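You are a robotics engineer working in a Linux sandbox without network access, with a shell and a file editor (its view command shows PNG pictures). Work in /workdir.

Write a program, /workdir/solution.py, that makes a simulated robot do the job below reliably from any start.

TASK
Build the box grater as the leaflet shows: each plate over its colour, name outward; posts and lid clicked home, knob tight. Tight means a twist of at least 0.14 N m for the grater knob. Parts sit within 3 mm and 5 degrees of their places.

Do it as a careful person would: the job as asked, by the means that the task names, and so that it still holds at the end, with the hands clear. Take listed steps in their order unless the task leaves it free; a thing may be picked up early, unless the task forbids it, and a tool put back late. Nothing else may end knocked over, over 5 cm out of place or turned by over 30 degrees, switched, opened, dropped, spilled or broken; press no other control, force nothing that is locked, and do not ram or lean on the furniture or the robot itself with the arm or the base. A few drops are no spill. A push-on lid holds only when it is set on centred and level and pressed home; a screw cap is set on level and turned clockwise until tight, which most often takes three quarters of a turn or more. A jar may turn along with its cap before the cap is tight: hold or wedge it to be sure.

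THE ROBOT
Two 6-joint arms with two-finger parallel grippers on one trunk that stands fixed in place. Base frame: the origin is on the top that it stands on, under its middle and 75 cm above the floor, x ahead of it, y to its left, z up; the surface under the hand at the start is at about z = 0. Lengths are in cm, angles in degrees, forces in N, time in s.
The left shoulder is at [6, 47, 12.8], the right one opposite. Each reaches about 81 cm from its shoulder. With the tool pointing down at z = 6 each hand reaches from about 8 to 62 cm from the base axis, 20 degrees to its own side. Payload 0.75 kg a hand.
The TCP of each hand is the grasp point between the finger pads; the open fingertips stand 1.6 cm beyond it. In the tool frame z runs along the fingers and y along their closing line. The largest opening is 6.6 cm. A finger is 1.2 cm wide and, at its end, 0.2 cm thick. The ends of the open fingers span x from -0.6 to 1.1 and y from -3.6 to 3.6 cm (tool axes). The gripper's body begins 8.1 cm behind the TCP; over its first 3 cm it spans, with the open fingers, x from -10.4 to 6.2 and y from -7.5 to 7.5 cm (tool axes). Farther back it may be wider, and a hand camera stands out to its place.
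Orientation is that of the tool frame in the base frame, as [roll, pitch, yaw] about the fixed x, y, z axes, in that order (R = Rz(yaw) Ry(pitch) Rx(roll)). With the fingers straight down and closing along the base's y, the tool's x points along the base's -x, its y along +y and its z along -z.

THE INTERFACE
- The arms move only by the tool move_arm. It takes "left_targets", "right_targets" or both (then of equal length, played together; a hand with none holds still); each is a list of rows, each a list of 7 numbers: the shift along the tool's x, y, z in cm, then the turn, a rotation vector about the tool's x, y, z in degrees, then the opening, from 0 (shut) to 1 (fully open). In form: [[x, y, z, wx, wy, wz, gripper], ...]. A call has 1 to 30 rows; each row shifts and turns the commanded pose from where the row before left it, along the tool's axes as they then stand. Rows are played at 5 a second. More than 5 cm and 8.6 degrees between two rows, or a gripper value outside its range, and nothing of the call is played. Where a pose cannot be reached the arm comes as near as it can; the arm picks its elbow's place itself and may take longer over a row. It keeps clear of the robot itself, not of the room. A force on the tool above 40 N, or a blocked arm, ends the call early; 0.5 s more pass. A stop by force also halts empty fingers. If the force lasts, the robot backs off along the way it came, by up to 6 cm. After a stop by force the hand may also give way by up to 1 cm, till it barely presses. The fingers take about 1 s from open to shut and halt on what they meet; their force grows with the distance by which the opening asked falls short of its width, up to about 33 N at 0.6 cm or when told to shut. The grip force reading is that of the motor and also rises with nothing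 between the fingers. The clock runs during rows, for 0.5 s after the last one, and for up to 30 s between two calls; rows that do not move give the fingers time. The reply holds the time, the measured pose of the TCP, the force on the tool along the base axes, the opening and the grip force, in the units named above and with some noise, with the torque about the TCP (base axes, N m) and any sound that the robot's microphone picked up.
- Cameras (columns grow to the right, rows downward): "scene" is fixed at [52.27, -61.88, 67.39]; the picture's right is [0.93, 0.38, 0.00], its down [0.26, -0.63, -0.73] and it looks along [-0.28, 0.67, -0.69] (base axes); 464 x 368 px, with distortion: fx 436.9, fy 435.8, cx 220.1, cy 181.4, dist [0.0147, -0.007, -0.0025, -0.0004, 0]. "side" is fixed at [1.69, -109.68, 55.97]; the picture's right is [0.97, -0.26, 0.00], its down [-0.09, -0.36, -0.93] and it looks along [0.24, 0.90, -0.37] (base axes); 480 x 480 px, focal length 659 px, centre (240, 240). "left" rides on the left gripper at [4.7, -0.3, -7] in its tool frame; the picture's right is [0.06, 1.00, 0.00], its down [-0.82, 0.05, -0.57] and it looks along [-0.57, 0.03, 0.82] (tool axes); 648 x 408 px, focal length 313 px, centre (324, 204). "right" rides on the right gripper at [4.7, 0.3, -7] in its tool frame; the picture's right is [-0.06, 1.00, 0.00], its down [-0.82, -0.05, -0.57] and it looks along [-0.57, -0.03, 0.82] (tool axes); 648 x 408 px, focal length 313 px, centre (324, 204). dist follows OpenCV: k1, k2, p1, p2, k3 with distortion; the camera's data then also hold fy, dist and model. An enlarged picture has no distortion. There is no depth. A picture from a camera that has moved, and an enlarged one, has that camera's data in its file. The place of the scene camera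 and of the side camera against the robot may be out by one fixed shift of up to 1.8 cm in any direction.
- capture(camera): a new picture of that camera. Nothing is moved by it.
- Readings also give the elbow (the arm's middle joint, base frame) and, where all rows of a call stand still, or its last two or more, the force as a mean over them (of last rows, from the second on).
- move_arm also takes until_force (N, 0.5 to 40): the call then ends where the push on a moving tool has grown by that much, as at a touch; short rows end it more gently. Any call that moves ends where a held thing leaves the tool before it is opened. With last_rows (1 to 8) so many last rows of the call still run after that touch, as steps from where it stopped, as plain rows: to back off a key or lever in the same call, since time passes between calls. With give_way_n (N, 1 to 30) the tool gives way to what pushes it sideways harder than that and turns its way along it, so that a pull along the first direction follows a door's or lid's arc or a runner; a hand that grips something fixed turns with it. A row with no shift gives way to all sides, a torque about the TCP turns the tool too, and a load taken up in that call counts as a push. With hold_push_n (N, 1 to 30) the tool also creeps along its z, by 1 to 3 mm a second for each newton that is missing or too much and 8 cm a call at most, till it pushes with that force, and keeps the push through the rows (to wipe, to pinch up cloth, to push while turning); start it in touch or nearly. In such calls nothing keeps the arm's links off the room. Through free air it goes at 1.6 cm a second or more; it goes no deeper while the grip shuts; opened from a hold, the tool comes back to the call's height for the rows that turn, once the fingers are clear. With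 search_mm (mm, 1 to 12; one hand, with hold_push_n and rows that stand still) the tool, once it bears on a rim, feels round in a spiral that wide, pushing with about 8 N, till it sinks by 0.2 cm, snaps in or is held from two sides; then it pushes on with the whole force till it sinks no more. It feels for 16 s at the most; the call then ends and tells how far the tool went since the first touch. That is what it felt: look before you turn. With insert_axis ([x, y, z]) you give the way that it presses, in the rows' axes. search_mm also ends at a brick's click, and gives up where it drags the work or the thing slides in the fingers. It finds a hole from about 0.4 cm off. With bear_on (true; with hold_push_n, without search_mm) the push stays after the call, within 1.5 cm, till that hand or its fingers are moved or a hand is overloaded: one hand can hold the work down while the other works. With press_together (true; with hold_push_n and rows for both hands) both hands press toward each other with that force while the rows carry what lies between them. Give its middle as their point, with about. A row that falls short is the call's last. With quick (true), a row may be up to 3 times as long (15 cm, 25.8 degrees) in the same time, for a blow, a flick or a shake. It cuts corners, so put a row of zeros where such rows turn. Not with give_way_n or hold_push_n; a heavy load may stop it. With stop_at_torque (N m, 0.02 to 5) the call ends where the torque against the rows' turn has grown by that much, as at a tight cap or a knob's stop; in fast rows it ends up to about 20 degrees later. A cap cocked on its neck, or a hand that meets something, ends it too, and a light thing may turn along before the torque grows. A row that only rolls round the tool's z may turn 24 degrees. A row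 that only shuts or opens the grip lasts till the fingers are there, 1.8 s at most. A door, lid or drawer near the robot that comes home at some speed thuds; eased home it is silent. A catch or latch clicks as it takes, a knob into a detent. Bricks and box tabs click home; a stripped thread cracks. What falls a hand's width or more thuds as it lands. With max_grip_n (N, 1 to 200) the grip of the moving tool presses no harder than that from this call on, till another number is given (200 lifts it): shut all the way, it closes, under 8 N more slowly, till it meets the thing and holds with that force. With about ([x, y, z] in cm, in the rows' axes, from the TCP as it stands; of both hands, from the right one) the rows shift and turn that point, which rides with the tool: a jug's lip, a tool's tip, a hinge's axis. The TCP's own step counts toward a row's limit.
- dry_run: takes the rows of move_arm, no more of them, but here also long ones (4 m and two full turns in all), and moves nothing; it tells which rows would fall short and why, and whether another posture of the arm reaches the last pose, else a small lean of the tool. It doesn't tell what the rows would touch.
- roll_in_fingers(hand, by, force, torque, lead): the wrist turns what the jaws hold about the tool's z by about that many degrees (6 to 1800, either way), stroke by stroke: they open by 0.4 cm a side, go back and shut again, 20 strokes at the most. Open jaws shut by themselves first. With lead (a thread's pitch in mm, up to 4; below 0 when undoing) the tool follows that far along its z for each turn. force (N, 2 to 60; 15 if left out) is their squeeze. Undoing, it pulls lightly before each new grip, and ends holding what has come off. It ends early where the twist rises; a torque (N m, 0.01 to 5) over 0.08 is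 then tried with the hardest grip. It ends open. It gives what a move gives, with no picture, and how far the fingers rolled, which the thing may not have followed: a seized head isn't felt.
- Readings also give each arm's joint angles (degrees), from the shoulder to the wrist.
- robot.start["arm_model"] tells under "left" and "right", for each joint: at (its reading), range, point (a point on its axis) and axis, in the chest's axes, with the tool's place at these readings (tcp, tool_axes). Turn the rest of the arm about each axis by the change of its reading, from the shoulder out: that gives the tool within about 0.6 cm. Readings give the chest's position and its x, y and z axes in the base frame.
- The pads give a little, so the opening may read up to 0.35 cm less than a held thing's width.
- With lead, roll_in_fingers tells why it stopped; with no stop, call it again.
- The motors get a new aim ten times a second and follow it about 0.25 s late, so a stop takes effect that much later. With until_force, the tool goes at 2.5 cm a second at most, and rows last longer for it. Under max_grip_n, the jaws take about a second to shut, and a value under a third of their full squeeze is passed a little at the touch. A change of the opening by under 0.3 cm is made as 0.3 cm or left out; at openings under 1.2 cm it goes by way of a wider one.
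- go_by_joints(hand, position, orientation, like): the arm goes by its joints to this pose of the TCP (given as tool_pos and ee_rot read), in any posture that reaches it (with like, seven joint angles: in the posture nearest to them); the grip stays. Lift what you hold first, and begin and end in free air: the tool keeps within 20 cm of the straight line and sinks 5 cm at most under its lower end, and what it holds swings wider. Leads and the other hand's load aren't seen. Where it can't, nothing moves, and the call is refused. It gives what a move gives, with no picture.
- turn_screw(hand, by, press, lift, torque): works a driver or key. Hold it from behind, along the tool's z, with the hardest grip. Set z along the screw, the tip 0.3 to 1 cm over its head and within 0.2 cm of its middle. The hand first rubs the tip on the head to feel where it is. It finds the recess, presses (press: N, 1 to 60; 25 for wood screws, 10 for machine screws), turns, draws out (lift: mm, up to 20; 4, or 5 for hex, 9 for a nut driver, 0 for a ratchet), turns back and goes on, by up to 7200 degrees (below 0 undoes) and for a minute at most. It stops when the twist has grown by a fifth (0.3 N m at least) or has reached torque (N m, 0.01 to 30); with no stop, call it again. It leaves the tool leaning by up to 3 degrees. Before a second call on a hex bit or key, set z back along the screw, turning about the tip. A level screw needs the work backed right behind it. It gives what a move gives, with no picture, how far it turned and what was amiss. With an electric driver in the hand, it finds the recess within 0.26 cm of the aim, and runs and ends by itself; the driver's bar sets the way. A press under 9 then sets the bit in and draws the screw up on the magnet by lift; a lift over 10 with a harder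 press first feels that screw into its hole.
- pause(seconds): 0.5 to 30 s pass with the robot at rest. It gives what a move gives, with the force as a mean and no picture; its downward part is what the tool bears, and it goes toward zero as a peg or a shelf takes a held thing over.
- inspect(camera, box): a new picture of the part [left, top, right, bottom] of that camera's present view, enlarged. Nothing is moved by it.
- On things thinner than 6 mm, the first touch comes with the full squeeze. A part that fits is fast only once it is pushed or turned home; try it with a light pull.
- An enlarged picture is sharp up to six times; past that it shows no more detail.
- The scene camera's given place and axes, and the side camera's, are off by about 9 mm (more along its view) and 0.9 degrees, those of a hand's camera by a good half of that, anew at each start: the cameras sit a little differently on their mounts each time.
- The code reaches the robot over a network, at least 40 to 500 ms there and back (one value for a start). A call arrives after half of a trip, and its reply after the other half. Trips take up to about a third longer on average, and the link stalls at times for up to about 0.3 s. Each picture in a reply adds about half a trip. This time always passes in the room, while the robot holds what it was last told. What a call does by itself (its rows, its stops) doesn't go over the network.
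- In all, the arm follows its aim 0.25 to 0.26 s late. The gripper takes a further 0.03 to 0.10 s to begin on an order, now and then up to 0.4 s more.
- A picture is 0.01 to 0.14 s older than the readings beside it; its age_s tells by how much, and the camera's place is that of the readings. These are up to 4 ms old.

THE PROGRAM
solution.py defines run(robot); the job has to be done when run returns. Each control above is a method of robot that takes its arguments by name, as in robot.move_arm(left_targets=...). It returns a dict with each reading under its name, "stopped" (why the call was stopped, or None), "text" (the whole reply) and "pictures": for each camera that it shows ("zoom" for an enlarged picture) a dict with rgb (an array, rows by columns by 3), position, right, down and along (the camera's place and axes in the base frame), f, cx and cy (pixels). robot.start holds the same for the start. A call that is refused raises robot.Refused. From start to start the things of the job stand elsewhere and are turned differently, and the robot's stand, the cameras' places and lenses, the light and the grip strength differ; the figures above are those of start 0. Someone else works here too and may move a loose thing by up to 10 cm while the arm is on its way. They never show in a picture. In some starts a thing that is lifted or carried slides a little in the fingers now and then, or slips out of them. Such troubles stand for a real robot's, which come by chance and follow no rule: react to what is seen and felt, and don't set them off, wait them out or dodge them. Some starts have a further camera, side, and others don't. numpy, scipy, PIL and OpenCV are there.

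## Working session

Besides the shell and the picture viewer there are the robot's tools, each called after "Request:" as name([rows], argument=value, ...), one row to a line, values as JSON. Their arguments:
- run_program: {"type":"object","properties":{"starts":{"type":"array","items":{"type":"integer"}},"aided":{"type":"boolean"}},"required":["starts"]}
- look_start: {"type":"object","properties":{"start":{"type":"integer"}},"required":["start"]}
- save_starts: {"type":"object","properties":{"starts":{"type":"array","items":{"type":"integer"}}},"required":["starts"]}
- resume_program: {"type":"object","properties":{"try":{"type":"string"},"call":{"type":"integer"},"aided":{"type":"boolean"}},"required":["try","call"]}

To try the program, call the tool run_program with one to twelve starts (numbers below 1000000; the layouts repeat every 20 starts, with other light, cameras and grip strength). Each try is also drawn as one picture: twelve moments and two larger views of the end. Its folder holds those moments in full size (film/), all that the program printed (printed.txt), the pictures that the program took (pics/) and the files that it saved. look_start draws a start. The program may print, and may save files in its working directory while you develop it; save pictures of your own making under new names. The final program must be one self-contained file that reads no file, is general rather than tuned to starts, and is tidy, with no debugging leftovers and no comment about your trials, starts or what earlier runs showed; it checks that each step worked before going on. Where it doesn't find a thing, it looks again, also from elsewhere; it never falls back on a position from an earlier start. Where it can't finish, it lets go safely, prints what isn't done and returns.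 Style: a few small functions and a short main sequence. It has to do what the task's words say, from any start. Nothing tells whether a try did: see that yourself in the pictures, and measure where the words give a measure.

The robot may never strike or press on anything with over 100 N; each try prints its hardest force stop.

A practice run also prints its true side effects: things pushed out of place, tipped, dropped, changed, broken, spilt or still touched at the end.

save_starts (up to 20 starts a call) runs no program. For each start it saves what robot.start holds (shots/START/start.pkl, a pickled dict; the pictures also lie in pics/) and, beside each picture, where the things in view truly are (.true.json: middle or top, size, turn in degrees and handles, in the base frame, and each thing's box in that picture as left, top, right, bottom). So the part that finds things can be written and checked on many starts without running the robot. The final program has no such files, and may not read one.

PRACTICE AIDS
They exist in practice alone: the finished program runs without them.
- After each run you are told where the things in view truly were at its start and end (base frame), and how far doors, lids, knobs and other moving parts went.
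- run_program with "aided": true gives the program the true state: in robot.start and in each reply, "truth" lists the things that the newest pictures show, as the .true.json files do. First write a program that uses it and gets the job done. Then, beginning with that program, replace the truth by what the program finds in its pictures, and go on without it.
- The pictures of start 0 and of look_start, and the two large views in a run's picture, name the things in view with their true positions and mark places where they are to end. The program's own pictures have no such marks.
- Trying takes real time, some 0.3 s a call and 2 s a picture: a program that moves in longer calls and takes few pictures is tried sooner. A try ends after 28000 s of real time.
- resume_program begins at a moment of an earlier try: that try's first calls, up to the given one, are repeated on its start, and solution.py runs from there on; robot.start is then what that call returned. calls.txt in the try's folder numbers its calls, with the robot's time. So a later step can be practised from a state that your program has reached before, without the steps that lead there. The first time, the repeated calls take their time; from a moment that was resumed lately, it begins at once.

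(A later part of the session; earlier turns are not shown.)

```bash
cd /workdir; cat src/d_arms.py
```

```text
# ---------------------------------------------------------------- the arms

LIMITS = np.array([[-20, 75.5], [-45, 70], [22, 140], [-175, 175], [8, 126], [-175, 175]])
STIFFNESS = np.array([1.3, 4.28, 4.06, 1.09, 1.6, .44])     # of the joints, N m a degree
DRAG = np.array([.3, .19, .18, .08, .07, .31])              # the lead, in degrees, that overcomes their friction
FINGER = [(.3, .8, .9), (.7, -1, 1.2), (1.2, -3.5, 1.8), (1.4, -6.2, 2.2)]
PALM = [(x, y, -10.3, 2.8) for x in (3.6, -.5) for y in (-5, 0, 5)] + [
    (-4.5, 0, -10.5, 3.2), (-7.8, 0, -11, 3.4), (4.7, 0, -7.5, 1.3), (0, 0, -15, 4.5), (0, 0, -20, 4.5)]


def hand_balls(gap):
    return np.array([(0, side * (gap / 2 + y), z, r) for side in (-1, 1) for y, z, r in FINGER] + PALM)


def hand_solids(gap):
    sections = (1.6, -.7, .8, .3), (-3, -1.5, 1.8, 1.8), (-6.5, -2, 2.6, 3.4)
    fingers = [hull([(x, side * (gap / 2 + .2 + y), z) for z, *xs, thick in sections for x in xs for y in (0, thick)])
               for side in (-1, 1)]
    return fingers + [block(3.3, 7.5, -14, -8.3, .7), block(4.5, 3, -14, -8.1, -6), block(4, 4, -24, -12)]


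def camera_pose(picture):
    T = pose(picture['position'])
    T[:3, :3] = Rotation.from_matrix(np.column_stack([picture[k] for k in ('right', 'down', 'along')])).as_matrix()
    return T


def slack(q):
    """How far, in degrees, joint angles keep from where the arm stops being useful."""
    return -99 if q is None else (np.minimum(q - LIMITS[:, 0], LIMITS[:, 1] - q) * [2, 1, 1, 1, 1, 1]).min()


class Arm:
    """One arm. Its joints are soft, so the motors are aimed beyond them to bear weight, friction and pushes."""

    def __init__(self, robot, side):
        self.robot, self.side, self.sign = robot, side, 1 if side == 'right' else -1
        self.shoulder = np.array([6, -47 * self.sign, 12.8])
        self.zero, self.bias, self.push = np.zeros(6), np.zeros(6), ZERO
        self.jaw, self.part, self.width, self.mate, self.aim, self.clicked = 1.0, None, 0, None, None, False
        self.take(robot.start)
        self.mount = self.given_mount = inv(self.T) @ camera_pose(robot.start['pictures'][side])

    def links(self, q):
        """The poses of the elbow, the wrist and the tool."""
        elbow = spin(self.sign * q[0], self.shoulder) @ pose(turn=[0, q[1], 0]) @ pose([5.95, 0, 30], [0, q[2], 0])
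        wrist = elbow @ spin(self.sign * q[3], [0, 0, 30]) @ pose(turn=[0, q[4], 0])
        return elbow, wrist, wrist @ spin(self.sign * q[5], [0, 0, 19.98])

    def tool(self, q):
        return self.links(q)[2]

    def joints(self, T):
        """The joint angles for a pose of the tool, or None."""
        x, y, z = T[:3, 3] - 19.98 * T[:3, 2] - self.shoulder
        upper, crook = np.hypot(5.95, 30), np.arctan2(5.95, 30)
        cosine = (x * x + y * y + z * z - upper ** 2 - 900) / (60 * upper)
        if abs(cosine) > 1:
            return None
        bend = np.arccos(cosine)
        rise = np.arctan2(np.hypot(x, y), z) - np.arctan2(30 * np.sin(bend), upper + 30 * cosine)
        q = np.degrees([np.arctan2(y, x), rise - crook, bend + crook])
        M = (rot([0, 0, q[0]]) @ rot([0, q[1] + q[2], 0])).T @ T[:3, :3]
        wrist = np.arctan2([M[1, 2], np.hypot(M[0, 2], M[1, 2]), M[2, 1]], [M[0, 2], M[2, 2], -M[2, 0]])
        return np.concatenate([q, np.degrees(wrist)]) * [self.sign, 1, 1, self.sign, 1, self.sign]

    def sag(self, q, force=ZERO, tip=ZERO):
        """How far the motors' aims must lie beyond the joints to bear the arm and push with the tip."""
        def energy(q):
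            elbow, wrist, T = self.links(q)
            return 4.87 * elbow[2, 3] + 8.03 * wrist[2, 3] + 52.2 * T[2, 2] - 6.3 * T[2, 0] + apply(T, tip) @ force
        return np.array([energy(q + d) - energy(q - d) for d in .05 * np.eye(6)]) * 5.73 / STIFFNESS

    def take(self, reply):
        T = pose(reply[self.side + '_tool_pos'])
        T[:3, :3] = Rotation.from_euler('xyz', reply[self.side + '_ee_rot'], degrees=True).as_matrix()
        q = self.joints(T)
        self.read = np.delete(reply[self.side + '_joint angles'], 2) if q is None else q
        self.gap, self.twist = reply[self.side + '_opening'], reply[self.side + '_torque'][2]
        self.clicked |= any(line.startswith('heard') and ('snap' in line or 'click' in line)
                            for line in reply['text'].split('\n'))

    @property
    def q(self):
        return self.read + self.zero

    @property
    def T(self):
        return self.tool(self.q)

    def balls(self, q, gap=None):
        """Balls that cover the hand, the arm and the load; with a gap, those of the empty hand so far open."""
        elbow, wrist, T = self.links(q)
        arm = np.r_[np.linspace(wrist[:3, 3], elbow[:3, 3], 6), np.linspace(elbow[:3, 3], self.shoulder, 6)]
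        load = [moved(self.part.balls, T @ self.part.held)] if self.part and not gap else []
        return np.vstack([moved(hand_balls(gap or max(self.gap, 6.6 * self.jaw)), T), np.c_[arm, [4] * 12], *load])

    def sync(self):
        """Gives the motors an aim that is known: the one that keeps the arm where it is."""
        aim = self.read + self.sag(self.read) + self.bias
        T = self.tool(aim)
        self.take(self.robot.go_by_joints(hand=self.side, position=T[:3, 3].tolist(), orientation=Rotation.from_matrix(
            T[:3, :3]).as_euler('xyz', degrees=True).tolist()))
        self.aim, self.push = aim, ZERO

    def play(self, rows, **how):
        for k in range(0, len(rows), 30):
            targets = [[*map(float, row), self.jaw] for row in rows[k:k + 30]]
            reply = self.robot.move_arm(**{self.side + '_targets': targets}, **how)
            self.take(reply)
            if reply['stopped']:
                self.aim = None
                raise Trouble(reply['stopped'])

    def follow(self, path, forces=None, tip=ZERO):
        """Goes through joint angles, a row each. With forces it ends pushing, else at rest."""
        if any(q is None for q in path):
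            raise Trouble('out of reach')
        if self.aim is None:
            self.sync()
        at, aims, rows = self.q, [self.aim], []
        for k, q in enumerate(path):
            way = np.sign(q - at) * (abs(q - at) > .04)
            at, sag = np.where(way, q, at), self.sag(q, ZERO if forces is None else forces[k], tip)
            calm = q - self.zero + self.bias + sag
            aims.append(calm + way * (DRAG + .46 * abs(sag)))
        aims += [aims[-1]] * 2 + [calm] * (forces is None)
        poses = [self.tool(q) for q in aims]
        for A, B in zip(poses, poses[1:]):
            step = unpose(inv(A) @ B)
            steps = [A, *between(A, B, int(max(norm(step[:3]) / 4.8, norm(step[3:]) / 8.4)) + 1)]
            rows += [unpose(inv(P) @ Q) for P, Q in zip(steps, steps[1:])]
        self.play(rows)
        self.aim, self.push = aims[-1], ZERO if forces is None else forces[-1]
        if forces is None:
            self.bias = self.bias + .25 * np.clip(path[-1] - self.q, -.5, .5) * abs(way)

    def line(self, T, pace=1.5):
        step = unpose(inv(self.T) @ T)
        self.follow([self.joints(P) for P in between(self.T, T, int(max(norm(step[:3]), norm(step[3:]) / 3) / pace) + 1)])

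    def settle(self, T, tip=ZERO, within=(.12, .12, .12)):
        """Goes to a pose and corrects until the tip is there."""
        for _ in range(8):
            self.line(T)
            if norm((apply(T, tip) - apply(self.T, tip)) / within) < 1:
                break

    def guide(self, steps, tip=ZERO):
        """Moves in contact. Each step is a pose, the force with which the tip pushes there, and a count of rows."""
        path, forces, at = [], [self.push], self.T
        for T, force, n in steps:
            path += [self.joints(P @ pose(-tip)) for P in between(at @ pose(tip), T @ pose(tip), n)]
            forces += list(np.linspace(forces[-1], force, n + 1)[1:])
            at = T
        self.follow(path, forces[1:], tip)

    def relax(self):
        self.guide([(self.T, ZERO, 3)])

    def roll(self, angle, pace, **how):
        """Turns the last joint alone to an angle, so many degrees a row."""
        turn = angle - self.aim[5]
        rows = int(abs(turn) / pace) + 1
        self.play([[0, 0, 0, 0, 0, self.sign * turn / rows]] * rows, **how)
        self.aim[5] = angle

    def grip(self, gap):
        self.jaw = min(1.0, gap / 6.6)
        self.play([np.zeros(6)])

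    def snap(self, points=None, margin=15):
        """A picture of the hand's camera, enlarged around the points if some are given."""
        if points is None:
            picture = self.robot.capture(camera=self.side)['pictures'][self.side]
        else:
            x, middle = apply(inv(self.T @ self.mount), points), np.array([324, 204])
            u = x[:, :2] / np.maximum(x[:, 2:], 1) * 313 + middle
            half = middle * np.clip(max((np.ptp(u, axis=0) / 2 + margin) / middle), 1 / 6, 1)
            centre = np.clip((u.min(0) + u.max(0)) / 2, half, 2 * middle - half)
            box = [int(v) for v in (*(centre - half), *(centre + half))]
            picture = self.robot.inspect(camera=self.side, box=box)['pictures']['zoom']
        q = self.joints(camera_pose(picture) @ inv(self.given_mount))
        self.read = self.read if q is None else q
        return View(picture, self.T @ self.mount, [s for a in (self, self.mate) for s in placed(hand_solids(a.gap), a.T)])


class Cell:
    """Both arms, what is known to stand around them, and the ways between."""

    def __init__(self, robot):
        self.arms = self.left, self.right = Arm(robot, 'left'), Arm(robot, 'right')
        self.left.mate, self.right.mate = self.right, self.left
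        self.room = [block(200, 200, -50, 0), block(5, 5, 0, 100, -1), block(200, 20, 0, 200, 0, 78.5)]
        self.fixtures = [block(22, 45, 0, 17, 36, -5), block(20, 60, 0, 27, 70)]     # unseen yet
        self.grater, self.boards = new_base(), []
        self.parts = [self.grater]

    def obstacles(self, but=None):
        standing = [p for p in self.parts if p.T is not None and p is not but]
        return self.room + self.fixtures + [s for p in standing for s in placed(p.shape.bulk, p.T)]

    def screens(self, but=None):
        standing = [p for p in self.parts if p.T is not None and p is not but]
        return self.boards + [s for p in standing for s in placed(p.shape.solids, p.T)]

    def gauge(self, arm):
        """A function that tells how clear of everything the arm is at given joint angles."""
        solids, mate = self.obstacles(), arm.mate.balls(arm.mate.q)

        def clearance(q):
            balls = arm.balls(q)
            return min(room(balls, solids), apart(balls, mate) - 1)
        return clearance

    def route(self, arm, T):
        """Joint angles, close together, along a free way to the pose."""
        start, goal, clearance, rng = arm.q, arm.joints(T), self.gauge(arm), np.random.default_rng(1)
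        if slack(goal) < 0 or clearance(goal) < -.3:
            raise Trouble('no room for the hand')
        ends = [(q, clearance(q) - .3) for q in (start, goal)]

        def leg(a, b):
            return list(np.linspace(a, b, int((abs(a - b) * [1, 1, .8, .5, .5, .3]).max() / 1.5) + 2)[1:])

        def free(path, need):
            return all(clearance(q) >= min(need, *(c + need * abs(q - end).max() / 15 for end, c in ends))
                       for q in rng.permutation(path))

        def detour(q, need, k):
            P = arm.tool(q)
            for _ in range(20):
                shift = rng.normal(0, min(k / 3, 5), 3) + [0, 0, rng.uniform(0, min(3 + 2 * k, 18))]
                via = arm.joints(pose(shift) @ P @ pose([0, 0, -rng.uniform(0, min(k, 12))], rng.normal(0, k / 2, 3)))
                if slack(via) > 0 and free(leg(q, via), need):
                    return via
            return q

        for need in (2, 1, .4):
            outs, ins = [start], [goal]
            for k in range(1, 25):
                for a, b in [(a, ins[-1]) for a in outs] + [(outs[-1], b) for b in ins[:-1]]:
                    if free(leg(a, b), need):
                        return [start] + leg(start, a) + leg(a, b) + leg(b, goal)
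                outs.append(detour(start, need, k))
                ins.append(detour(goal, need, k))
        raise Trouble('no free way')

    def travel(self, arm, T):
        path = np.array(self.route(arm, T))
        poses = [arm.tool(q) for q in path]
        steps = np.array([unpose(inv(A) @ B) for A, B in zip(poses, poses[1:])])
        way = np.r_[0, np.cumsum(np.maximum(norm(steps[:, :3], axis=1), norm(steps[:, 3:], axis=1) / 2.2) + 1e-6)]
        rows = np.arange(1, int(way[-1] / 2.8) + 3)
        done = np.cumsum(np.minimum(3, np.minimum(rows, rows[::-1])))
        arm.follow(np.column_stack([np.interp(done / done[-1] * way[-1], way, angles) for angles in path.T]))

    def park(self, arm):
        T = hand([33, -31 * arm.sign, 31], 180 + 25 * arm.sign, 15)
        if norm(arm.T[:3, 3] - T[:3, 3]) > 2:
            self.travel(arm, T)

    def look(self, arm, points, azimuth, tilt, distance, at=None, margin=15):
        """Moves a camera as near as can be to that view of the points, and takes the picture."""
        arm.jaw, places = 1.0, []
        clearance, screens = self.gauge(arm), self.obstacles(at)[1:] + placed(hand_solids(arm.mate.gap), arm.mate.T)
        options = lattice(range(-90, 91, 10), range(-40, 21, 10), (-4, 0, 3, 6, 10))
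        for cost, (swing, lean, farther) in sorted(zip((abs(options) / [15, 12, 4]).sum(1), options.tolist())):
            if len(places) > 3 and cost > min(places)[0] + 1:
                break
            sight = apply(arm.mount, [0, -min(6.5, .3 * (distance + farther)), .96 * (distance + farther)])
            T = hand(points.mean(0), azimuth + swing, tilt + lean) @ pose(-sight)
            if slack(arm.joints(T)) > 3 and clearance(arm.joints(T)) > 2:
                places.append((cost + 12 * hidden(points, (T @ arm.mount)[:3, 3], screens, .1).mean(), len(places), T))
        if not places:
            raise Trouble('no place to look from')
        self.travel(arm, min(places)[2])
        return arm.snap(points, margin)

    def ease(self, arm, poses, gap, solids):
        """How comfortably, up to 2, the hand takes these poses among the solids; not at all below 0."""
        path = [arm.joints(T) for T in poses]
        reach = min(2, min(map(slack, path)) / 10)
        space = min(2, *(room(arm.balls(q, gap), solids) + .3 for q in path)) if reach > 0 else reach
        return 2 * reach * space / (reach + space) if space > 0 else space
```

```bash
cd /workdir; cat src/e_find.py
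```

```text
# ---------------------------------------------------------------- finding things

AROUND = [ZERO] + [apply(spin(a), [18, 0, 0]) for a in (180, 0, 90, 270, 135, 45, 225, 315)]


def match(cell, part, views, T, spread):
    return fit(part.shape, views, T, doubt(spread, pose(part.middle)), cell.screens(part))


def lose(part, reason):
    part.last, part.T = part.T, None
    raise Trouble(reason)


def find(cell, part, view, spot, reach=14, count=6):
    """The part's pose where the picture shows it around a spot, else None."""
    fits = [match(cell, part, [view], T, [.5, .5, .5, 3, 3, 4]) for T in guesses(part, view, spot, reach, count)]
    score, k = max((f.share * min(1, f.count / 20) * tint(part, view, f.T), k) for k, f in enumerate(fits))
    return fits[k].T if score > .25 else None


def confirm(cell, part, view, spread=(.5, .5, .4, 2, 2, 3)):
    """Takes the part's pose anew from a picture that should show it."""
    seen = match(cell, part, [view], part.T, spread)
    if seen.share < .65:
        lose(part, f'the {part.name} is not where it was')
    part.T = seen.T


def free_arm(cell, spot):
    """The nearest empty hand; the other one makes room for it."""
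    arm = min((a for a in cell.arms if not a.part), key=lambda a: norm(a.shoulder - spot))
    cell.park(arm.mate)
    return arm


def examine(cell, arm, part):
    """Takes a closer look at a part that seems to have been found."""
    with suppress(Trouble):
        view = cell.look(arm, apply(part.T, part.shape.edges[:, 0]), 180 + 45 * arm.sign, 20, 28, part, 25)
        confirm(cell, part, view)
        part.T = name_forward(view, part.T) if part.shape is PLATE else part.T


def search(cell, parts, middle):
    """Looks for the parts around a spot, then farther off."""
    for spot in np.array(AROUND) + [*middle[:2], 0]:
        missing = [part for part in parts if part.T is None]
        if not missing:
            return
        arm = free_arm(cell, spot)
        with suppress(Trouble):
            view = cell.look(arm, spot + lattice([-9, 9], [-9, 9], [2]), 180 + 30 * arm.sign, 0, 44, margin=300)
            for part in missing:
                part.T = find(cell, part, view, spot)
                if part.T is not None:
                    examine(cell, arm, part)
    for part in parts:
        if part.T is None:
            raise Trouble(f'the {part.name} is not to be found')


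def find_again(cell, part):
    """Looks for a part that has gone missing, first where it was."""
    part.T = part.last
    examine(cell, free_arm(cell, part.T[:3, 3]), part)
    search(cell, [part], part.last[:3, 3])


def calibrate(cell):
    """Both hands look at the base from all sides, which tells how their joints and cameras are really set."""
    base, sights = cell.grater, []
    for arm, views in ((cell.right, [(170, 0), (150, 15), (225, 25), (285, 25), (310, 5), (240, -5)]),
                       (cell.left, [(150, 15), (110, 40), (75, 45), (40, 20), (95, 5)])):
        cell.park(arm.mate)
        for azimuth, tilt in views:
            view = cell.look(arm, apply(base.T, base.balls[:, :3]), azimuth, tilt, 31, base, 30)
            T = find(cell, base, view, base.T[:3, 3], 5, 2)
            seen = match(cell, base, [view], base.T if T is None else T, [.2, .2, .4, 2, 2, 2])
            if seen.share > .8:
                weight = np.linalg.cholesky(inv(seen.cov + doubt([.03, .03, .03, .06, .06, .06]))).T
                sights.append((cell.arms.index(arm), arm.read, inv(view.C) @ seen.T, weight))

    def misfit(x):
        settings, B = x[3:].reshape(2, 4, 3), spin(x[2], [*x[:2], 0])
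        eyes = [cell.arms[k].tool(q + settings[k, :2].ravel()) @ cell.arms[k].given_mount @ pose(*settings[k, 2:])
                for k, q, _, _ in sights]
        return np.concatenate([x[3:] / np.tile([1, .4, .4, 2, 2, 3] + [.4] * 6, 2)]
                              + [weight @ unpose(inv(eye @ T) @ B) for eye, (_, _, T, weight) in zip(eyes, sights)])

    best = least_squares(misfit, np.r_[unpose(base.T)[[0, 1, 5]], np.zeros(24)], loss='soft_l1', f_scale=2)
    if (abs(best.fun[24:]).reshape(-1, 6).max(1) < 8).sum() < 9:
        lose(base, 'the views of the base do not agree')
    for arm, settings in zip(cell.arms, best.x[3:].reshape(2, 4, 3)):
        arm.zero, arm.mount = settings[:2].ravel(), arm.given_mount @ pose(*settings[2:])
    base.T = spin(best.x[2], [*best.x[:2], 0])


def find_base(cell):
    search(cell, [cell.grater], (cell.left.T + cell.right.T)[:3, 3] / 2)
    cell.grater.T = flat(cell.grater.T)
    calibrate(cell)


def survey(cell):
    """Finds the parts to either side of the base, and from them the boards and the leaflet's stand."""
    middle = cell.grater.T[:3, 3]
    rack, lid, knob = new_post_rack(), new_lid(), new_knob()
    plates = {colour: new_plate(colour) for colour in SIDES}
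    cell.parts, cell.boards = [cell.grater, rack, lid, knob, *plates.values()], []
    search(cell, [rack, lid], middle + [2, 22, 0])
    search(cell, [knob], middle + [2, 34, 0])
    cell.boards = [block(40, 20, 0, 2.8, middle[0], middle[1] - 28)]      # the plates' feet are hidden in their rack
    search(cell, plates.values(), middle + [2, -18, 0])
    row = flat(plates['blue'].T)
    row[:2, 3] = np.mean([plate.T[:2, 3] for plate in plates.values()], 0)
    cell.boards = (placed([block(11.5, 5, 0, 2.8), block(13, 12, 0, .8, 0, 4)], row)
                   + placed([block(2, 10, 0, 2.8), block(13, 12, 0, .8, -8.5)], flat(rack.T)))
    cell.fixtures = cell.boards + [np.vstack([block(30, 60, 0, 27, 70), [-.81, 0, .59, .81 * (rack.T[0, 3] + 5.5)]])]
    posts = [new_post(flat(rack.T) @ slot) for slot in POST_SLOTS]
    cell.parts[1:2] = posts
    return posts, plates, lid, knob
```

```bash
cd /workdir; cat src/f_job.py; cat dev/hooks.py dev/build.py
```

```text
# ---------------------------------------------------------------- handling

def comfort(cell, arm, part, held, way):
    """How comfortably a hand that holds the part so takes it along the way, and with which of its symmetries."""
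    solids, gap = cell.obstacles(part), min(6.6, part.grasps[0].width + 1.5)
    ease, k = max((cell.ease(arm, [T @ turn @ inv(held) for T in way], gap, solids), k) for k, turn in enumerate(part.turns))
    return ease, part.turns[k]


def best_grasp(cell, part, holds, way):
    """The arm and the grasp that take the part where it stands, and along the way if one is given."""
    solids, choices = cell.obstacles(part), [(0, None, None)]
    for arm, (rank, grasp) in product(cell.arms, enumerate(holds)):
        T = part.T @ grasp.T
        ease = cell.ease(arm, [T, back(T, 5), lift(T, 3)], min(6.6, grasp.width + 2), solids)
        if ease > 0 and way:
            ease = min(ease, comfort(cell, arm, part, inv(grasp.T), way)[0])
        choices.append((ease * (1 - .3 * rank / len(holds)), arm, grasp))
    return max(choices, key=lambda choice: choice[0])[1:]


def take(cell, arm, part, grasp):
    """Looks once more from close by, and closes the fingers on the part."""
    arm.jaw = min(1, (grasp.width + 2.4) / 6.6)
    cell.travel(arm, back(part.T @ grasp.T, 5))
    confirm(cell, part, arm.snap())
    arm.line(back(part.T @ grasp.T, 2))
    arm.settle(part.T @ grasp.T, within=.18)
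    arm.grip(0)
    if abs(arm.gap - grasp.width) > .5:
        lose(part, f'the fingers missed the {part.name}')
    arm.part, arm.width, part.held, part.T = part, arm.gap, inv(arm.T) @ part.T, None


def rise(cell, arm):
    """Lifts the held part straight up until it is clear of everything."""
    balls, solids = moved(arm.part.balls, arm.T @ arm.part.held), cell.obstacles()
    height = next((h for h in range(2, 20) if room(balls + [0, 0, h, 0], solids) > .5), 4)
    arm.line(lift(arm.T, height), .7)


def release(arm):
    part, arm.part = arm.part, None
    part.T = arm.T @ part.held
    arm.relax()
    arm.grip(arm.gap + 2.2)
    arm.line(back(arm.T, 5))


def held_fit(cell, arm, views, spread):
    """Fits the held part to the views; it may have slid or pivoted between the fingers."""
    part = arm.part
    fits = [fit(part.shape, views, arm.T @ part.held, doubt(np.hypot(spread, slid), inv(part.held)), cell.screens())
            for slid in (0, [.8, 0, .8, 1, 8, 1])]
    seen = fits[int(fits[1].share > fits[0].share + .08)]
    if seen.share < .55:
        raise Trouble(f'the {part.name} is not seen well')
    part.held = inv(arm.T) @ seen.T


def measure(cell, arm):
    held_fit(cell, arm, [arm.snap()], [.25, .08, .25, .5, 2, .5])


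def meeting(cell, giver, part, way):
    """Where the part can pass to the other hand: the giver's pose there, and the taker's grasp."""
    taker, solids, best = giver.mate, cell.obstacles(), (0, None, None)
    load = moved(hand_balls(giver.gap), inv(part.held))
    holds = [(min(comfort(cell, taker, part, inv(g.T), way)[0], apart(load, moved(hand_balls(g.width + 2), g.T)) + 1), g)
             for g in part.grasps]
    for point, azimuth, tilt, roll in product(lattice([30, 38], [-6, 6], [30]), (-30, 0, 30), (30, 60, 90), range(0, 360, 45)):
        T = hand(point, azimuth - 90 * giver.sign, tilt) @ spin(roll)
        given = cell.ease(giver, [T], giver.gap, solids)
        for ease, grasp in holds:
            if min(given, ease) > best[0]:
                G = T @ part.held @ grasp.T
                ease = min(given, ease, cell.ease(taker, [G, back(G, 5)], 6.6, solids))
                best = (ease, T, grasp) if ease > best[0] else best
    return best[1:]


def hand_over(cell, giver, part, way):
    T, grasp = meeting(cell, giver, part, way)
    if grasp is None:
        raise Trouble(f'the {part.name} cannot be passed on')
    cell.travel(giver, T)
    measure(cell, giver)
    part.T, giver.part = giver.T @ part.held, None
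    try:
        take(cell, giver.mate, part, grasp)
    except Trouble:
        giver.part, part.T = part, None
        raise
    giver.grip(giver.gap + 2.2)
    giver.line(back(giver.T, 6))
    cell.park(giver)


def fetch(cell, part, way):
    """Gets the part into a hand that can take it along the way, and returns that arm."""
    if part.T is not None:
        arm, grasp = best_grasp(cell, part, part.grasps, way)
        if arm is None:
            arm, grasp = best_grasp(cell, part, part.spares + part.grasps, None)
        if arm is None:
            lose(part, f'no hand can take the {part.name}')
        cell.park(arm.mate)
        take(cell, arm, part, grasp)
        rise(cell, arm)
    arm = next(arm for arm in cell.arms if arm.part is part)
    if comfort(cell, arm, part, part.held, way)[0] > -.3:
        return arm
    hand_over(cell, arm, part, way)
    return arm.mate


def watch(cell, arm, points, azimuth, tilt, distance):
    """A view of points on the grater, and the grater's pose in it."""
    view = cell.look(arm, points, azimuth, tilt, distance, cell.grater)
    load = placed(arm.mate.part.shape.solids, arm.mate.T @ arm.mate.part.held) if arm.mate.part else []
    seen = fit(cell.grater.shape, [view], cell.grater.T, doubt([.3, .3, .1, .3, .3, 1.5]), load)
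    if seen.share < .55:
        lose(cell.grater, 'the base is not where it was')
    return view, seen.T


def align(cell, arm, mouth, site):
    """The other hand's camera measures where the grater stands and how the held part hangs over it."""
    grater = cell.grater
    sights = [watch(cell, arm.mate, apply(grater.T @ mouth, site.points), azimuth, site.tilt, site.distance)
              for azimuth in {'left': (60, 130), 'right': (300, 215)}[arm.mate.side]]
    grater.T = flat(sights[0][1])
    for view, T in sights:
        view.C = grater.T @ inv(T) @ view.C
    held_fit(cell, arm, [view for view, _ in sights], [.3, .18, .3, .7, 2.5, .7])
    cell.park(arm.mate)


# ---------------------------------------------------------------- joining

def sunk(arm, mouth):
    return mouth[2, 3] - (arm.T @ arm.part.held)[2, 3]


def push(arm, steps):
    """Guides the held part through poses, each with a force and a count of rows."""
    arm.guide([(T @ inv(arm.part.held), force, rows) for T, force, rows in steps], arm.part.held[:3, 3])


def tap(arm, mouth, depth, need):
    """Lowers the held part level into its mouth, lightly, so that it stays on the rim if it is off."""
    for _ in range(3):
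        arm.settle(lift(mouth, .3) @ inv(arm.part.held), arm.part.held[:3, 3], (.08, .08, .27))
        push(arm, [(lift(mouth, -.1), ZERO, 1), (lift(mouth, -depth), ZERO, 1)])
        if sunk(arm, mouth) > need:
            return
        arm.line(lift(mouth, .6) @ inv(arm.part.held))
    raise Trouble(f'the {arm.part.name} does not go in')


def press(arm, T, tip):
    """Presses down at the tip, harder step by step, until the click is heard."""
    with suppress(Trouble):
        for force in (10, 16, 21, 25, 29):
            if not arm.clicked:
                arm.guide([(T, force * DOWN, 3)], tip)


def enter_post(cell, arm, mouth):
    """Dips the leaning post's low corner into the socket, draws it to that side and rights it."""
    def leaning(corner, gap, z, angle):
        return mouth @ pose(corner * (.95 - gap) + [0, 0, z], np.cross(corner, DOWN) * angle) @ pose(-.9 * corner) @ inv(held)

    held, solids = arm.part.held, cell.obstacles()
    corner = max(lattice([-1, 1], [-1, 1], [0]), key=lambda c: cell.ease(arm, [leaning(c, 0, z, 12) for z in (-.8, 1)], 1.8, solids))
    tip, side = apply(held, .9 * corner), mouth[:3, :3] @ corner
    arm.settle(leaning(corner, .3, .35, 11), tip, (.15, .15, .3))
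    arm.guide([(leaning(corner, .3, -.3, 11), 1.5 * DOWN, 4), (leaning(corner, -.08, -.45, 11), .7 * side + DOWN, 5),
               (leaning(corner, 0, -.7, 3), .3 * side + 1.5 * DOWN, 5), (leaning(corner, .05, -1.2, 0), 3 * DOWN, 4)], tip)
    if sunk(arm, mouth) < .7:
        raise Trouble('the post does not go in')
    press(arm, lift(mouth, -1.7) @ inv(held), held[:3, 3])


def enter_plate(cell, arm, mouth):
    tap(arm, mouth, .8, .5)
    for depth, force, rows in (2.5, 0, 4), (7, 0, 6), (13, 0, 8), (14.6, 2, 4):
        push(arm, [(lift(mouth, -depth), force * DOWN, rows)])
        if sunk(arm, mouth) < depth - .8:
            raise Trouble('the plate sticks')


def enter_lid(cell, arm, mouth):
    tap(arm, mouth, .8, .35)
    press(arm, lift(mouth, -.9) @ inv(arm.part.held), arm.part.held[:3, 3])


def enter_knob(cell, arm, mouth):
    tap(arm, mouth, .7, .22)
    push(arm, [(lift(mouth, -.8), 4 * DOWN, 2)])


def click_home(cell, part, seat):
    """Where the part slid in the fingers before it clicked, presses on its top with the shut fingers."""
    if any(arm.clicked for arm in cell.arms):
        return
    top, solids = apply(cell.grater.T @ seat, [0, 0, part.shape.edges[..., 2].max()]), cell.obstacles(part)
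    poses = [(arm, back(hand(top, azimuth, tilt), 1.6)) for tilt in (0, 20) for arm in cell.arms for azimuth in range(0, 360, 45)]
    arm, T = max(poses, key=lambda p: cell.ease(p[0], [p[1], lift(p[1], 3)], .1, solids))
    cell.park(arm.mate)
    arm.jaw = 0.0
    cell.travel(arm, lift(T, 3))
    arm.settle(lift(T, .7))
    press(arm, T, np.array([0, 0, 1.6]))
    arm.line(lift(T, 4))
    if not arm.clicked:
        raise Trouble(f'the {part.name} does not click')


def twist_knob(cell, arm, knob):
    """One stroke on the knob, pressing down so that the grater stays; whether it came tight."""
    arm.roll(-168, 23)
    confirm(cell, knob, arm.snap(), [.3, .3, .1, .3, .3, .01])
    T = arm.tool(np.r_[arm.joints(hand(knob.T[:3, 3] + [0, 0, 3], 180, 0))[:5], -168])
    arm.settle(T)
    arm.grip(0)
    if abs(arm.gap - 4.7) > .4:
        lose(knob, 'the fingers missed the knob')
    arm.guide([(arm.T, 8 * DOWN, 2)])
    twists = []
    try:
        arm.roll(168, 12, stop_at_torque=.25)
    except Trouble:
        arm.guide([(arm.T, 8 * DOWN, 2)])
        while len(twists) < 8 and arm.aim[5] < 168 and sum(twist > .5 for twist in twists) < 2:
            arm.roll(arm.aim[5] + 5, 5)
            twists.append(arm.twist)
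    arm.relax()
    arm.grip(6.6)
    return sum(twist > .5 for twist in twists) > 1


def tighten(cell, knob, seat):
    arm = cell.right
    cell.park(arm.mate)
    arm.jaw = 1.0
    cell.travel(arm, hand(knob.T[:3, 3] + [0, 0, 7], 235, 0))
    if not any(twist_knob(cell, arm, knob) for _ in range(10)):
        raise Trouble('the knob does not come tight')
    arm.line(lift(arm.T, 4))


# How a part goes in and is made fast, how deep its seat lies under its mouth, and how the other hand looks at that.
Site = namedtuple('Site', 'enter fasten depth points tilt distance')
POST_SITE = Site(enter_post, click_home, 1.6, np.vstack([lattice([-3, 3], [-3, 3], [0, 3]), [0, 0, 9]]), 25, 23)
PLATE_SITE = Site(enter_plate, None, 14.4, lattice([-1, 1], [-5, 5], [-2, 6]), 45, 22)
LID_SITE = Site(enter_lid, click_home, .75, lattice([-6, 6], [-6, 6], [-5, 3]), 30, 25)
KNOB_SITE = Site(enter_knob, tighten, .4, lattice([-4, 4], [-4, 4], [-3, 4]), 45, 18)


def seated(cell, part, seat):
    return part.T is not None and norm(apply(part.T, part.middle) - apply(cell.grater.T @ seat, part.middle)) < 1.5


def insert(cell, part, seat, site):
    grater = cell.grater
    way = [lift(grater.T @ seat, h) for h in (0, site.depth / 2, site.depth + 3)]
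    arm = fetch(cell, part, way)
    mouth = lift(seat, site.depth) @ comfort(cell, arm, part, part.held, way)[1]
    if norm(unpose(inv(arm.T @ part.held) @ grater.T @ mouth) / [1, 1, 1, 5, 5, 5]) > 4:
        cell.park(arm.mate)
        cell.travel(arm, lift(grater.T @ mouth, 3) @ inv(part.held))
    measure(cell, arm)
    arm.line(lift(grater.T @ mouth, 1) @ inv(part.held))
    align(cell, arm, mouth, site)
    cell.left.clicked = cell.right.clicked = False
    site.enter(cell, arm, grater.T @ mouth)
    release(arm)
    confirm(cell, part, arm.snap())


def install(cell, part, seat, site):
    """Puts the part into its seat on the grater, sees that it is there, and makes it fast."""
    if part.T is None and all(arm.part is not part for arm in cell.arms):
        find_again(cell, part)
    if not seated(cell, part, seat):
        insert(cell, part, seat, site)
    if not seated(cell, part, seat):
        raise Trouble(f'the {part.name} is not in its place')
    if site.fasten:
        site.fasten(cell, part, seat)
    cell.parts.remove(part)
    cell.grater.shape = cell.grater.shape.plus(part.shape, seat)


# ---------------------------------------------------------------- the job

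TRIES = 10
POST_SEATS = [pose([x, y, 1.4]) for y, x in product((-4.5, 4.5), repeat=2)]
PLATE_SEATS = {colour: spin(90 * SIDES.index(colour)) @ pose([4.5, 0, 3]) for colour in ('blue', 'orange', 'yellow', 'red')}


def handiness(arm, B):
    """How well, in degrees of the joints, the arm reaches the plates' grooves and the knob on a base that stands so."""
    holds = [grasp.T for grasp in new_plate('red').grasps]
    tasks = [[[lift(B @ seat @ T, h) for h in (0, 17.4)] for T in holds] for seat in PLATE_SEATS.values()]
    tasks.append([[hand(B[:3, 3] + [0, 0, z], 235, 0) for z in (22.5, 28)]])
    return min(max(min(slack(arm.joints(T)) for T in way) for way in ways) for ways in tasks)


def place_base(cell):
    """Slides and turns the base a little, if the arm could not reach all its sides."""
    base, arm, solids = cell.grater, cell.right, cell.obstacles(cell.grater)
    places = [(pose([x, y, 0]) @ base.T @ spin(a), np.hypot(x, y) + a / 8)
              for x, y, a in product(range(-3, 4), np.arange(0, -3.6, -.5), range(0, 29, 7))]
    if handiness(arm, base.T) > 4:
        return
    goal = max((p for p in places if not p[1] or room(moved(base.balls, p[0]), cell.boards) > -.6),
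               key=lambda p: min(8, handiness(arm, p[0])) - .3 * p[1])[0]
    grasp = max(base.grasps, key=lambda g: cell.ease(arm, [B @ g.T for B in (base.T, lift(base.T, 5), goal)], 6, solids))
    cell.park(arm.mate)
    take(cell, arm, base, grasp)
    arm.line(lift(goal, .1) @ inv(base.held), .5)
    arm.settle(goal @ inv(base.held), base.held[:3, 3], .3)
    release(arm)
    base.last, base.T = flat(base.T), None
    find_again(cell, base)
    base.T = flat(base.T)


def recover(cell):
    """After trouble: notes what has been lost, gets the hands clear and finds the grater if it has moved."""
    for arm in cell.arms:
        part = arm.part
        if part and arm.gap < arm.width - .5:
            part.last, arm.part = arm.T @ part.held, None
        if arm.part is cell.grater:
            release(arm)
        elif arm.part:
            rise(cell, arm)
        elif cell.gauge(arm)(arm.q) < 1 or arm.jaw == 0:
            arm.grip(max(arm.gap + 2, 4))
            arm.line(back(arm.T, 5))
    if cell.grater.T is None and cell.boards:
        find_again(cell, cell.grater)
        cell.grater.T = flat(cell.grater.T)


def attempt(cell, step, *args):
    """Does a step, going on from wherever a trouble left it."""
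    for k in range(TRIES):
        try:
            if k:
                recover(cell)
            return step(cell, *args)
        except (Trouble, cell.left.robot.Refused) as trouble:
            reason = trouble
    raise Trouble(reason)


def build(cell):
    attempt(cell, find_base)
    posts, plates, lid, knob = attempt(cell, survey)
    attempt(cell, place_base)
    for post, seat in zip(posts, POST_SEATS):
        attempt(cell, install, post, seat, POST_SITE)
    for colour, seat in PLATE_SEATS.items():
        attempt(cell, install, plates[colour], seat, PLATE_SITE)
    attempt(cell, install, lid, pose([0, 0, 16.65]), LID_SITE)
    attempt(cell, install, knob, pose([0, 0, 20.55]), KNOB_SITE)


def run(robot):
    cell = Cell(robot)
    try:
        build(cell)
        print('The grater is built.')
    except Trouble as trouble:
        print(f'Stopped, as {trouble}. Not done:', ', '.join(part.name for part in cell.parts[1:]) or 'everything')
    for arm in cell.arms:
        with suppress(Trouble, robot.Refused):
            cell.park(arm)


# ================================================================ development hooks
import pickle as _pk, time as _tm, sys as _sys
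np.set_printoptions(precision=2, suppress=True, linewidth=200)
_log = open('log.txt', 'w'); _N = {'pic': 0, 'call': 0, 'step': 0, 't': 0}
def say(*a, loud=False):
    print(f"[{_N['call']} {_N['t']:.0f}s]", *a, file=_log, flush=True)
    if loud: print(f"[{_N['call']} {_N['t']:.0f}s]", *a, flush=True)
class _Robot:
    def __init__(s, r): s.r = r; s.start = r.start; s.Refused = r.Refused
    def __getattr__(s, name):
        if name.startswith('__'): raise AttributeError(name)
        def call(**k):
            out = getattr(s.r, name)(**k); _N['call'] += 1; _N['t'] = out.get('time', _N['t'])
            for a in ('left', 'right'): _N[a] = out.get(a + '_gripper_force', _N.get(a))
            x = [l[:100] for l in out['text'].split('\n') if not l.startswith(('left', 'right', 'chest', 'time', 'stops so'))]
            if name in ('move_arm', 'go_by_joints') and (x or out['stopped']): say('   !', x)
            return out
        return call
_NAMES = {id(BASE): 'base', id(POST): 'post', id(PLATE): 'plate', id(LID): 'lid', id(KNOB): 'knob', id(POST_RACK): 'rack'}
def overlay(v, shape, T, others=()):
    im = np.ascontiguousarray(v.rgb[..., ::-1]); E = visible(shape, v, T, others)
    for a, b in (v.pixel(apply(T, E)) * 16 if len(E) else []):
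        cv2.line(im, tuple(a.astype(int)), tuple(b.astype(int)), (255, 0, 255), 1, cv2.LINE_AA, 4)
    return im
_fit, _snap, _find, _attempt, _run, _tap, _push, _take, _rec, _ls = fit, Arm.snap, find, attempt, run, tap, push, take, recover, least_squares
def snap(self, *a, **k):
    v = _snap(self, *a, **k); _N['pic'] += 1; v.n = _N['pic']
    _pk.dump(({'rgb': cv2.imencode('.png', v.rgb)[1], 'f': v.f, 'cx': v.centre[0] + .5, 'cy': v.centre[1] + .5}, v.C, v.screens), open(f'v{v.n:03d}.pkl', 'wb')); return v
Arm.snap = snap
def fit(shape, views, T, cov, others=(), **k):
    F = _fit(shape, views, T, cov, others, **k); who = _sys._getframe(1).f_code.co_name
    if who in ('match', 'held_fit'): who = _sys._getframe(2).f_code.co_name
    if who != 'find':
        name = _NAMES.get(id(shape), 'grater'); say('  fit', who, name, [v.n for v in views], unpose(inv(T) @ F.T), round(F.share, 2), F.count, 'at', F.T[:3, 3])
        for v in views: cv2.imwrite(f'o{v.n:03d}_{who}_{name}.jpg', overlay(v, shape, F.T, others), [1, 88])
    return F
def find(cell, part, view, spot, *a):
    t = _tm.process_time(); T = _find(cell, part, view, spot, *a)
    say('  find', part.name, view.n, spot, None if T is None else (unpose(T), round(tint(part, view, T), 2)), round(_tm.process_time() - t, 1)); return T
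def least_squares(*a, **k):
    r = _ls(*a, **k); say('cal', r.x, abs(r.fun[24:]).reshape(-1, 6).max(1)); return r
def push(arm, steps):
    _push(arm, steps); say('  push', unpose(inv(steps[-1][0]) @ arm.T @ arm.part.held), steps[-1][1][2], 'z', round((arm.T @ arm.part.held)[2, 3], 2))
def take(cell, arm, part, grasp):
    T = part.T @ grasp.T; say(' take', part.name, arm.side, 'z', T[:3, 2], 'x', T[:3, 0]); _take(cell, arm, part, grasp); say('  gap', arm.gap, 'grip', _N.get(arm.side))
_roll = Arm.roll
def roll(self, angle, pace, **how):
    try: _roll(self, angle, pace, **how)
    finally: say('  roll', round(self.q[5]), self.twist, self.T[:3, 3])
Arm.roll = roll
def attempt(cell, step, *args):
    _N['step'] += 1; name = getattr(args[0], 'name', '') if args else ''
    if _RESUME and _N['step'] < _RESUME[1]: return _RESULTS.get(_N['step'])
    say('STEP', _N['step'], step.__name__, name); _save(cell)
    def wrapped(cell, *args):
        robots = [a.robot for a in cell.arms]
        try: return step(cell, *args)
        except Exception as e:
            say('TROUBLE', step.__name__, name, repr(e)[:160], loud=True); raise
    _RESULTS[_N['step']] = _attempt(cell, wrapped, *args); return _RESULTS[_N['step']]
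_RESUME, _RESULTS = None, {}
_mod = _sys.modules['sol'] = type(_sys)('sol')
for _c in (Arm, Cell, Part, Shape, Grasp, Fit): _c.__module__ = 'sol'; setattr(_mod, _c.__name__, _c)
def _save(cell):
    r = cell.left.robot
    for a in cell.arms: a.robot = None
    _pk.dump((cell.__dict__, _RESULTS, dict(_N)), open(f"s{_N['step']:02d}.pkl", 'wb'))
    for a in cell.arms: a.robot = r
_init = Cell.__init__
def _cell(self, robot):
    if not _RESUME: return _init(self, robot)
    self.__dict__, res, n = _pk.load(open(f'/workdir/runs/{_RESUME[0]}/s{_RESUME[1]:02d}.pkl', 'rb')); _RESULTS.update(res); _N.update(n, step=0)
    for a in self.arms: a.robot = robot
    for p in self.parts[1:]:
        new = new_plate(p.name.split()[0]) if 'plate' in p.name else new_post(None) if p.name == 'post' else new_lid() if p.name == 'lid' else new_knob()
        p.__dict__ = dict(new.__dict__, T=p.T, last=p.last, held=p.held)
Cell.__init__ = _cell
_name = name_forward
def name_forward(view, T):
    side = np.sign(apply(inv(T), view.C[:3, 3])[0])
    say('  name', side, [np.median(view.read(view.hsv[1], view.pixel(apply(T, lattice([.6 * side], ys, [11.5, 11.9, 12.3]))))).round(2) for ys in (np.arange(-1.5, 1.6, .2), [-2.9, -2.7, 2.7, 2.9])])
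    return _name(view, T)
_guide = Arm.guide
def guide(self, steps, tip=ZERO):
    try: _guide(self, steps, tip)
    finally:
        if _sys._getframe(1).f_code.co_name in ('press', 'enter_post'): say('  guide', steps[-1][1][2], apply(self.T, tip) - apply(steps[-1][0], tip))
Arm.guide = guide
_tint = tint
def tint(part, view, T):
    t = _tint(part, view, T)
    if _sys._getframe(1).f_code.co_name == 'confirm': say('    tint', round(float(t), 2))
    return t
def recover(cell):
    try: _rec(cell)
    except Exception as e:
        say('TROUBLE in recover', repr(e)[:160], loud=True); raise
def run(robot):
    t = _tm.time()
    try: _run(_Robot(robot))
    finally: say('END real', round(_tm.time() - t), 'cpu', round(_tm.process_time()), loud=True)
"build.py [hooks] [extra files] [run:step] [tries=N]"
import glob,sys,os,re
text=''.join(open(f).read() for f in sorted(glob.glob('/workdir/src/*.py')))
open('/workdir/dev/main.py','w').write(text)
for f in sys.argv[1:]:
    if ':' in f:
        run,step=f.split(':'); run=os.path.basename(glob.glob(f'/workdir/runs/{run}*')[0]); text+=f'_RESUME = ({run!r}, {step})\n'
        print(run,[l for l in open(f'/workdir/runs/{run}/log.txt') if f'STEP {step} ' in l])
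    elif '=' in f: text,n=re.subn(r'^TRIES = \d+','TRIES = '+f.split('=')[1],text,flags=re.M); assert n==1
    else: text+=open('/workdir/dev/'+f+'.py').read()
open('/workdir/solution.py','w').write(text); compile(text,'solution.py','exec'); print(text.count('\n'),'lines')
```

```bash
cd /workdir; cat dev/off.py; cat dev/ed.py; ls runs/041_start0 | head -20; grep -n "STEP\|TROUBLE\|!" runs/041_start0/log.txt | cut -c1-200
```

```text
import sys; sys.path.insert(0,'/workdir/dev')
from main import *
import pickle,glob
np.set_printoptions(precision=2, suppress=True, linewidth=200)
def load(run,n):
    f=glob.glob(f'/workdir/runs/{run}*/v{n:03d}.pkl')[0]; p,C,s=pickle.load(open(f,'rb')); p['rgb']=cv2.imdecode(p['rgb'],1); v=View(p,C,s); v.n=n; return v
def overlay(v, shape, T, others=(), im=None, col=(255,0,255)):
    im = np.ascontiguousarray(v.rgb[..., ::-1]) if im is None else im; E = visible(shape, v, T, others)
    for a, b in (v.pixel(apply(T, E)) * 16 if len(E) else []):
        cv2.line(im, tuple(a.astype(int)), tuple(b.astype(int)), col, 1, cv2.LINE_AA, 4)
    return im
def sheet(ims,cols=2,out='/workdir/dev/m1.png',scale=1):
    ims=[cv2.resize(i,(int(648*scale),int(408*scale)),interpolation=cv2.INTER_AREA) for i in ims]; ims+=[0*ims[0]]*(-len(ims)%cols)
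    cv2.imwrite(out,np.vstack([np.hstack(ims[k:k+cols]) for k in range(0,len(ims),cols)]))
if __name__=='__main__':
    ims=[]
    for a in sys.argv[2:]:
        if ':' in a: run,a=a.split(':')
        o=sorted(glob.glob(f'/workdir/runs/{run}*/o{int(a.rstrip("r")):03d}*.jpg')) if not a.endswith('r') else []
        ims+=[cv2.imread(f) for f in o] or [np.ascontiguousarray(load(run,int(a.rstrip('r'))).rgb[...,::-1])]
    c=int(sys.argv[1]); sheet(ims,c,scale=min(1,2.4/c))
def sub(f,*pairs):
    import glob
    p=glob.glob(f'/workdir/src/{f}_*.py')[0] if len(f)==1 else f; s=open(p).read()
    for a,b in zip(pairs[::2],pairs[1::2]):
        assert s.count(a)==1,(s.count(a),a); s=s.replace(a,b)
    open(p,'w').write(s)
def func(f,name,text):
    "replaces a top-level function or a method"
    import glob,re
    p=glob.glob(f'/workdir/src/{f}_*.py')[0]; L=open(p).read().split('\n')
    i=[k for k,l in enumerate(L) if re.match(r'\s*(def|class) '+name+r'\b',l)]; assert len(i)==1,(name,i); i=i[0]; ind=len(L[i])-len(L[i].lstrip()); j=i+1
    while j<len(L) and (not L[j].strip() or len(L[j])-len(L[j].lstrip())>ind): j+=1
    while not L[j-1].strip(): j-=1
    if text: L[i:j]=text.strip('\n').split('\n')
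    else: L[i:j+(2 if ind==0 else 1)]=[]
    open(p,'w').write('\n'.join(L))
calls.txt
film
film.png
log.txt
o002_confirm_base.jpg
o003_calibrate_base.jpg
o004_calibrate_base.jpg
o005_calibrate_base.jpg
o006_calibrate_base.jpg
o007_calibrate_base.jpg
o008_calibrate_base.jpg
o009_calibrate_base.jpg
o010_calibrate_base.jpg
o011_calibrate_base.jpg
o012_calibrate_base.jpg
o013_calibrate_base.jpg
o015_confirm_rack.jpg
o016_confirm_lid.jpg
o018_confirm_knob.jpg
o020_confirm_plate.jpg
1:[0 0s] STEP 1 find_base 
27:[30 63s] STEP 2 survey 
46:[51 106s] STEP 3 place_base 
47:[51 106s] STEP 4 install post
59:[73 156s]    ! ['heard: snap']
62:[77 162s] STEP 5 install post
77:[100 215s]    ! ['heard: snap']
80:[104 220s] STEP 6 install post
91:[128 272s] TROUBLE install post Trouble('the post does not go in')
99:[145 307s] TROUBLE install post Trouble('the post does not go in')
107:[162 342s] TROUBLE install post Trouble('the post does not go in')
115:[177 370s] TROUBLE install post Trouble('the post does not go in')
124:[190 399s]    ! ['heard: snap']
127:[194 404s] STEP 7 install post
139:[214 449s]    ! ['heard: snap']
142:[218 454s] STEP 8 install blue plate
158:[244 517s] STEP 9 install orange plate
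174:[272 575s] STEP 10 install yellow plate
190:[299 632s] STEP 11 install red plate
206:[323 682s] STEP 12 install lid
218:[357 750s]    ! ['heard: snap']
221:[361 754s] STEP 13 install knob
254:[443 935s]    ! ['stopped in row 15 (right hand): the torque grew by the amount asked; the commanded pose is now the m']
```

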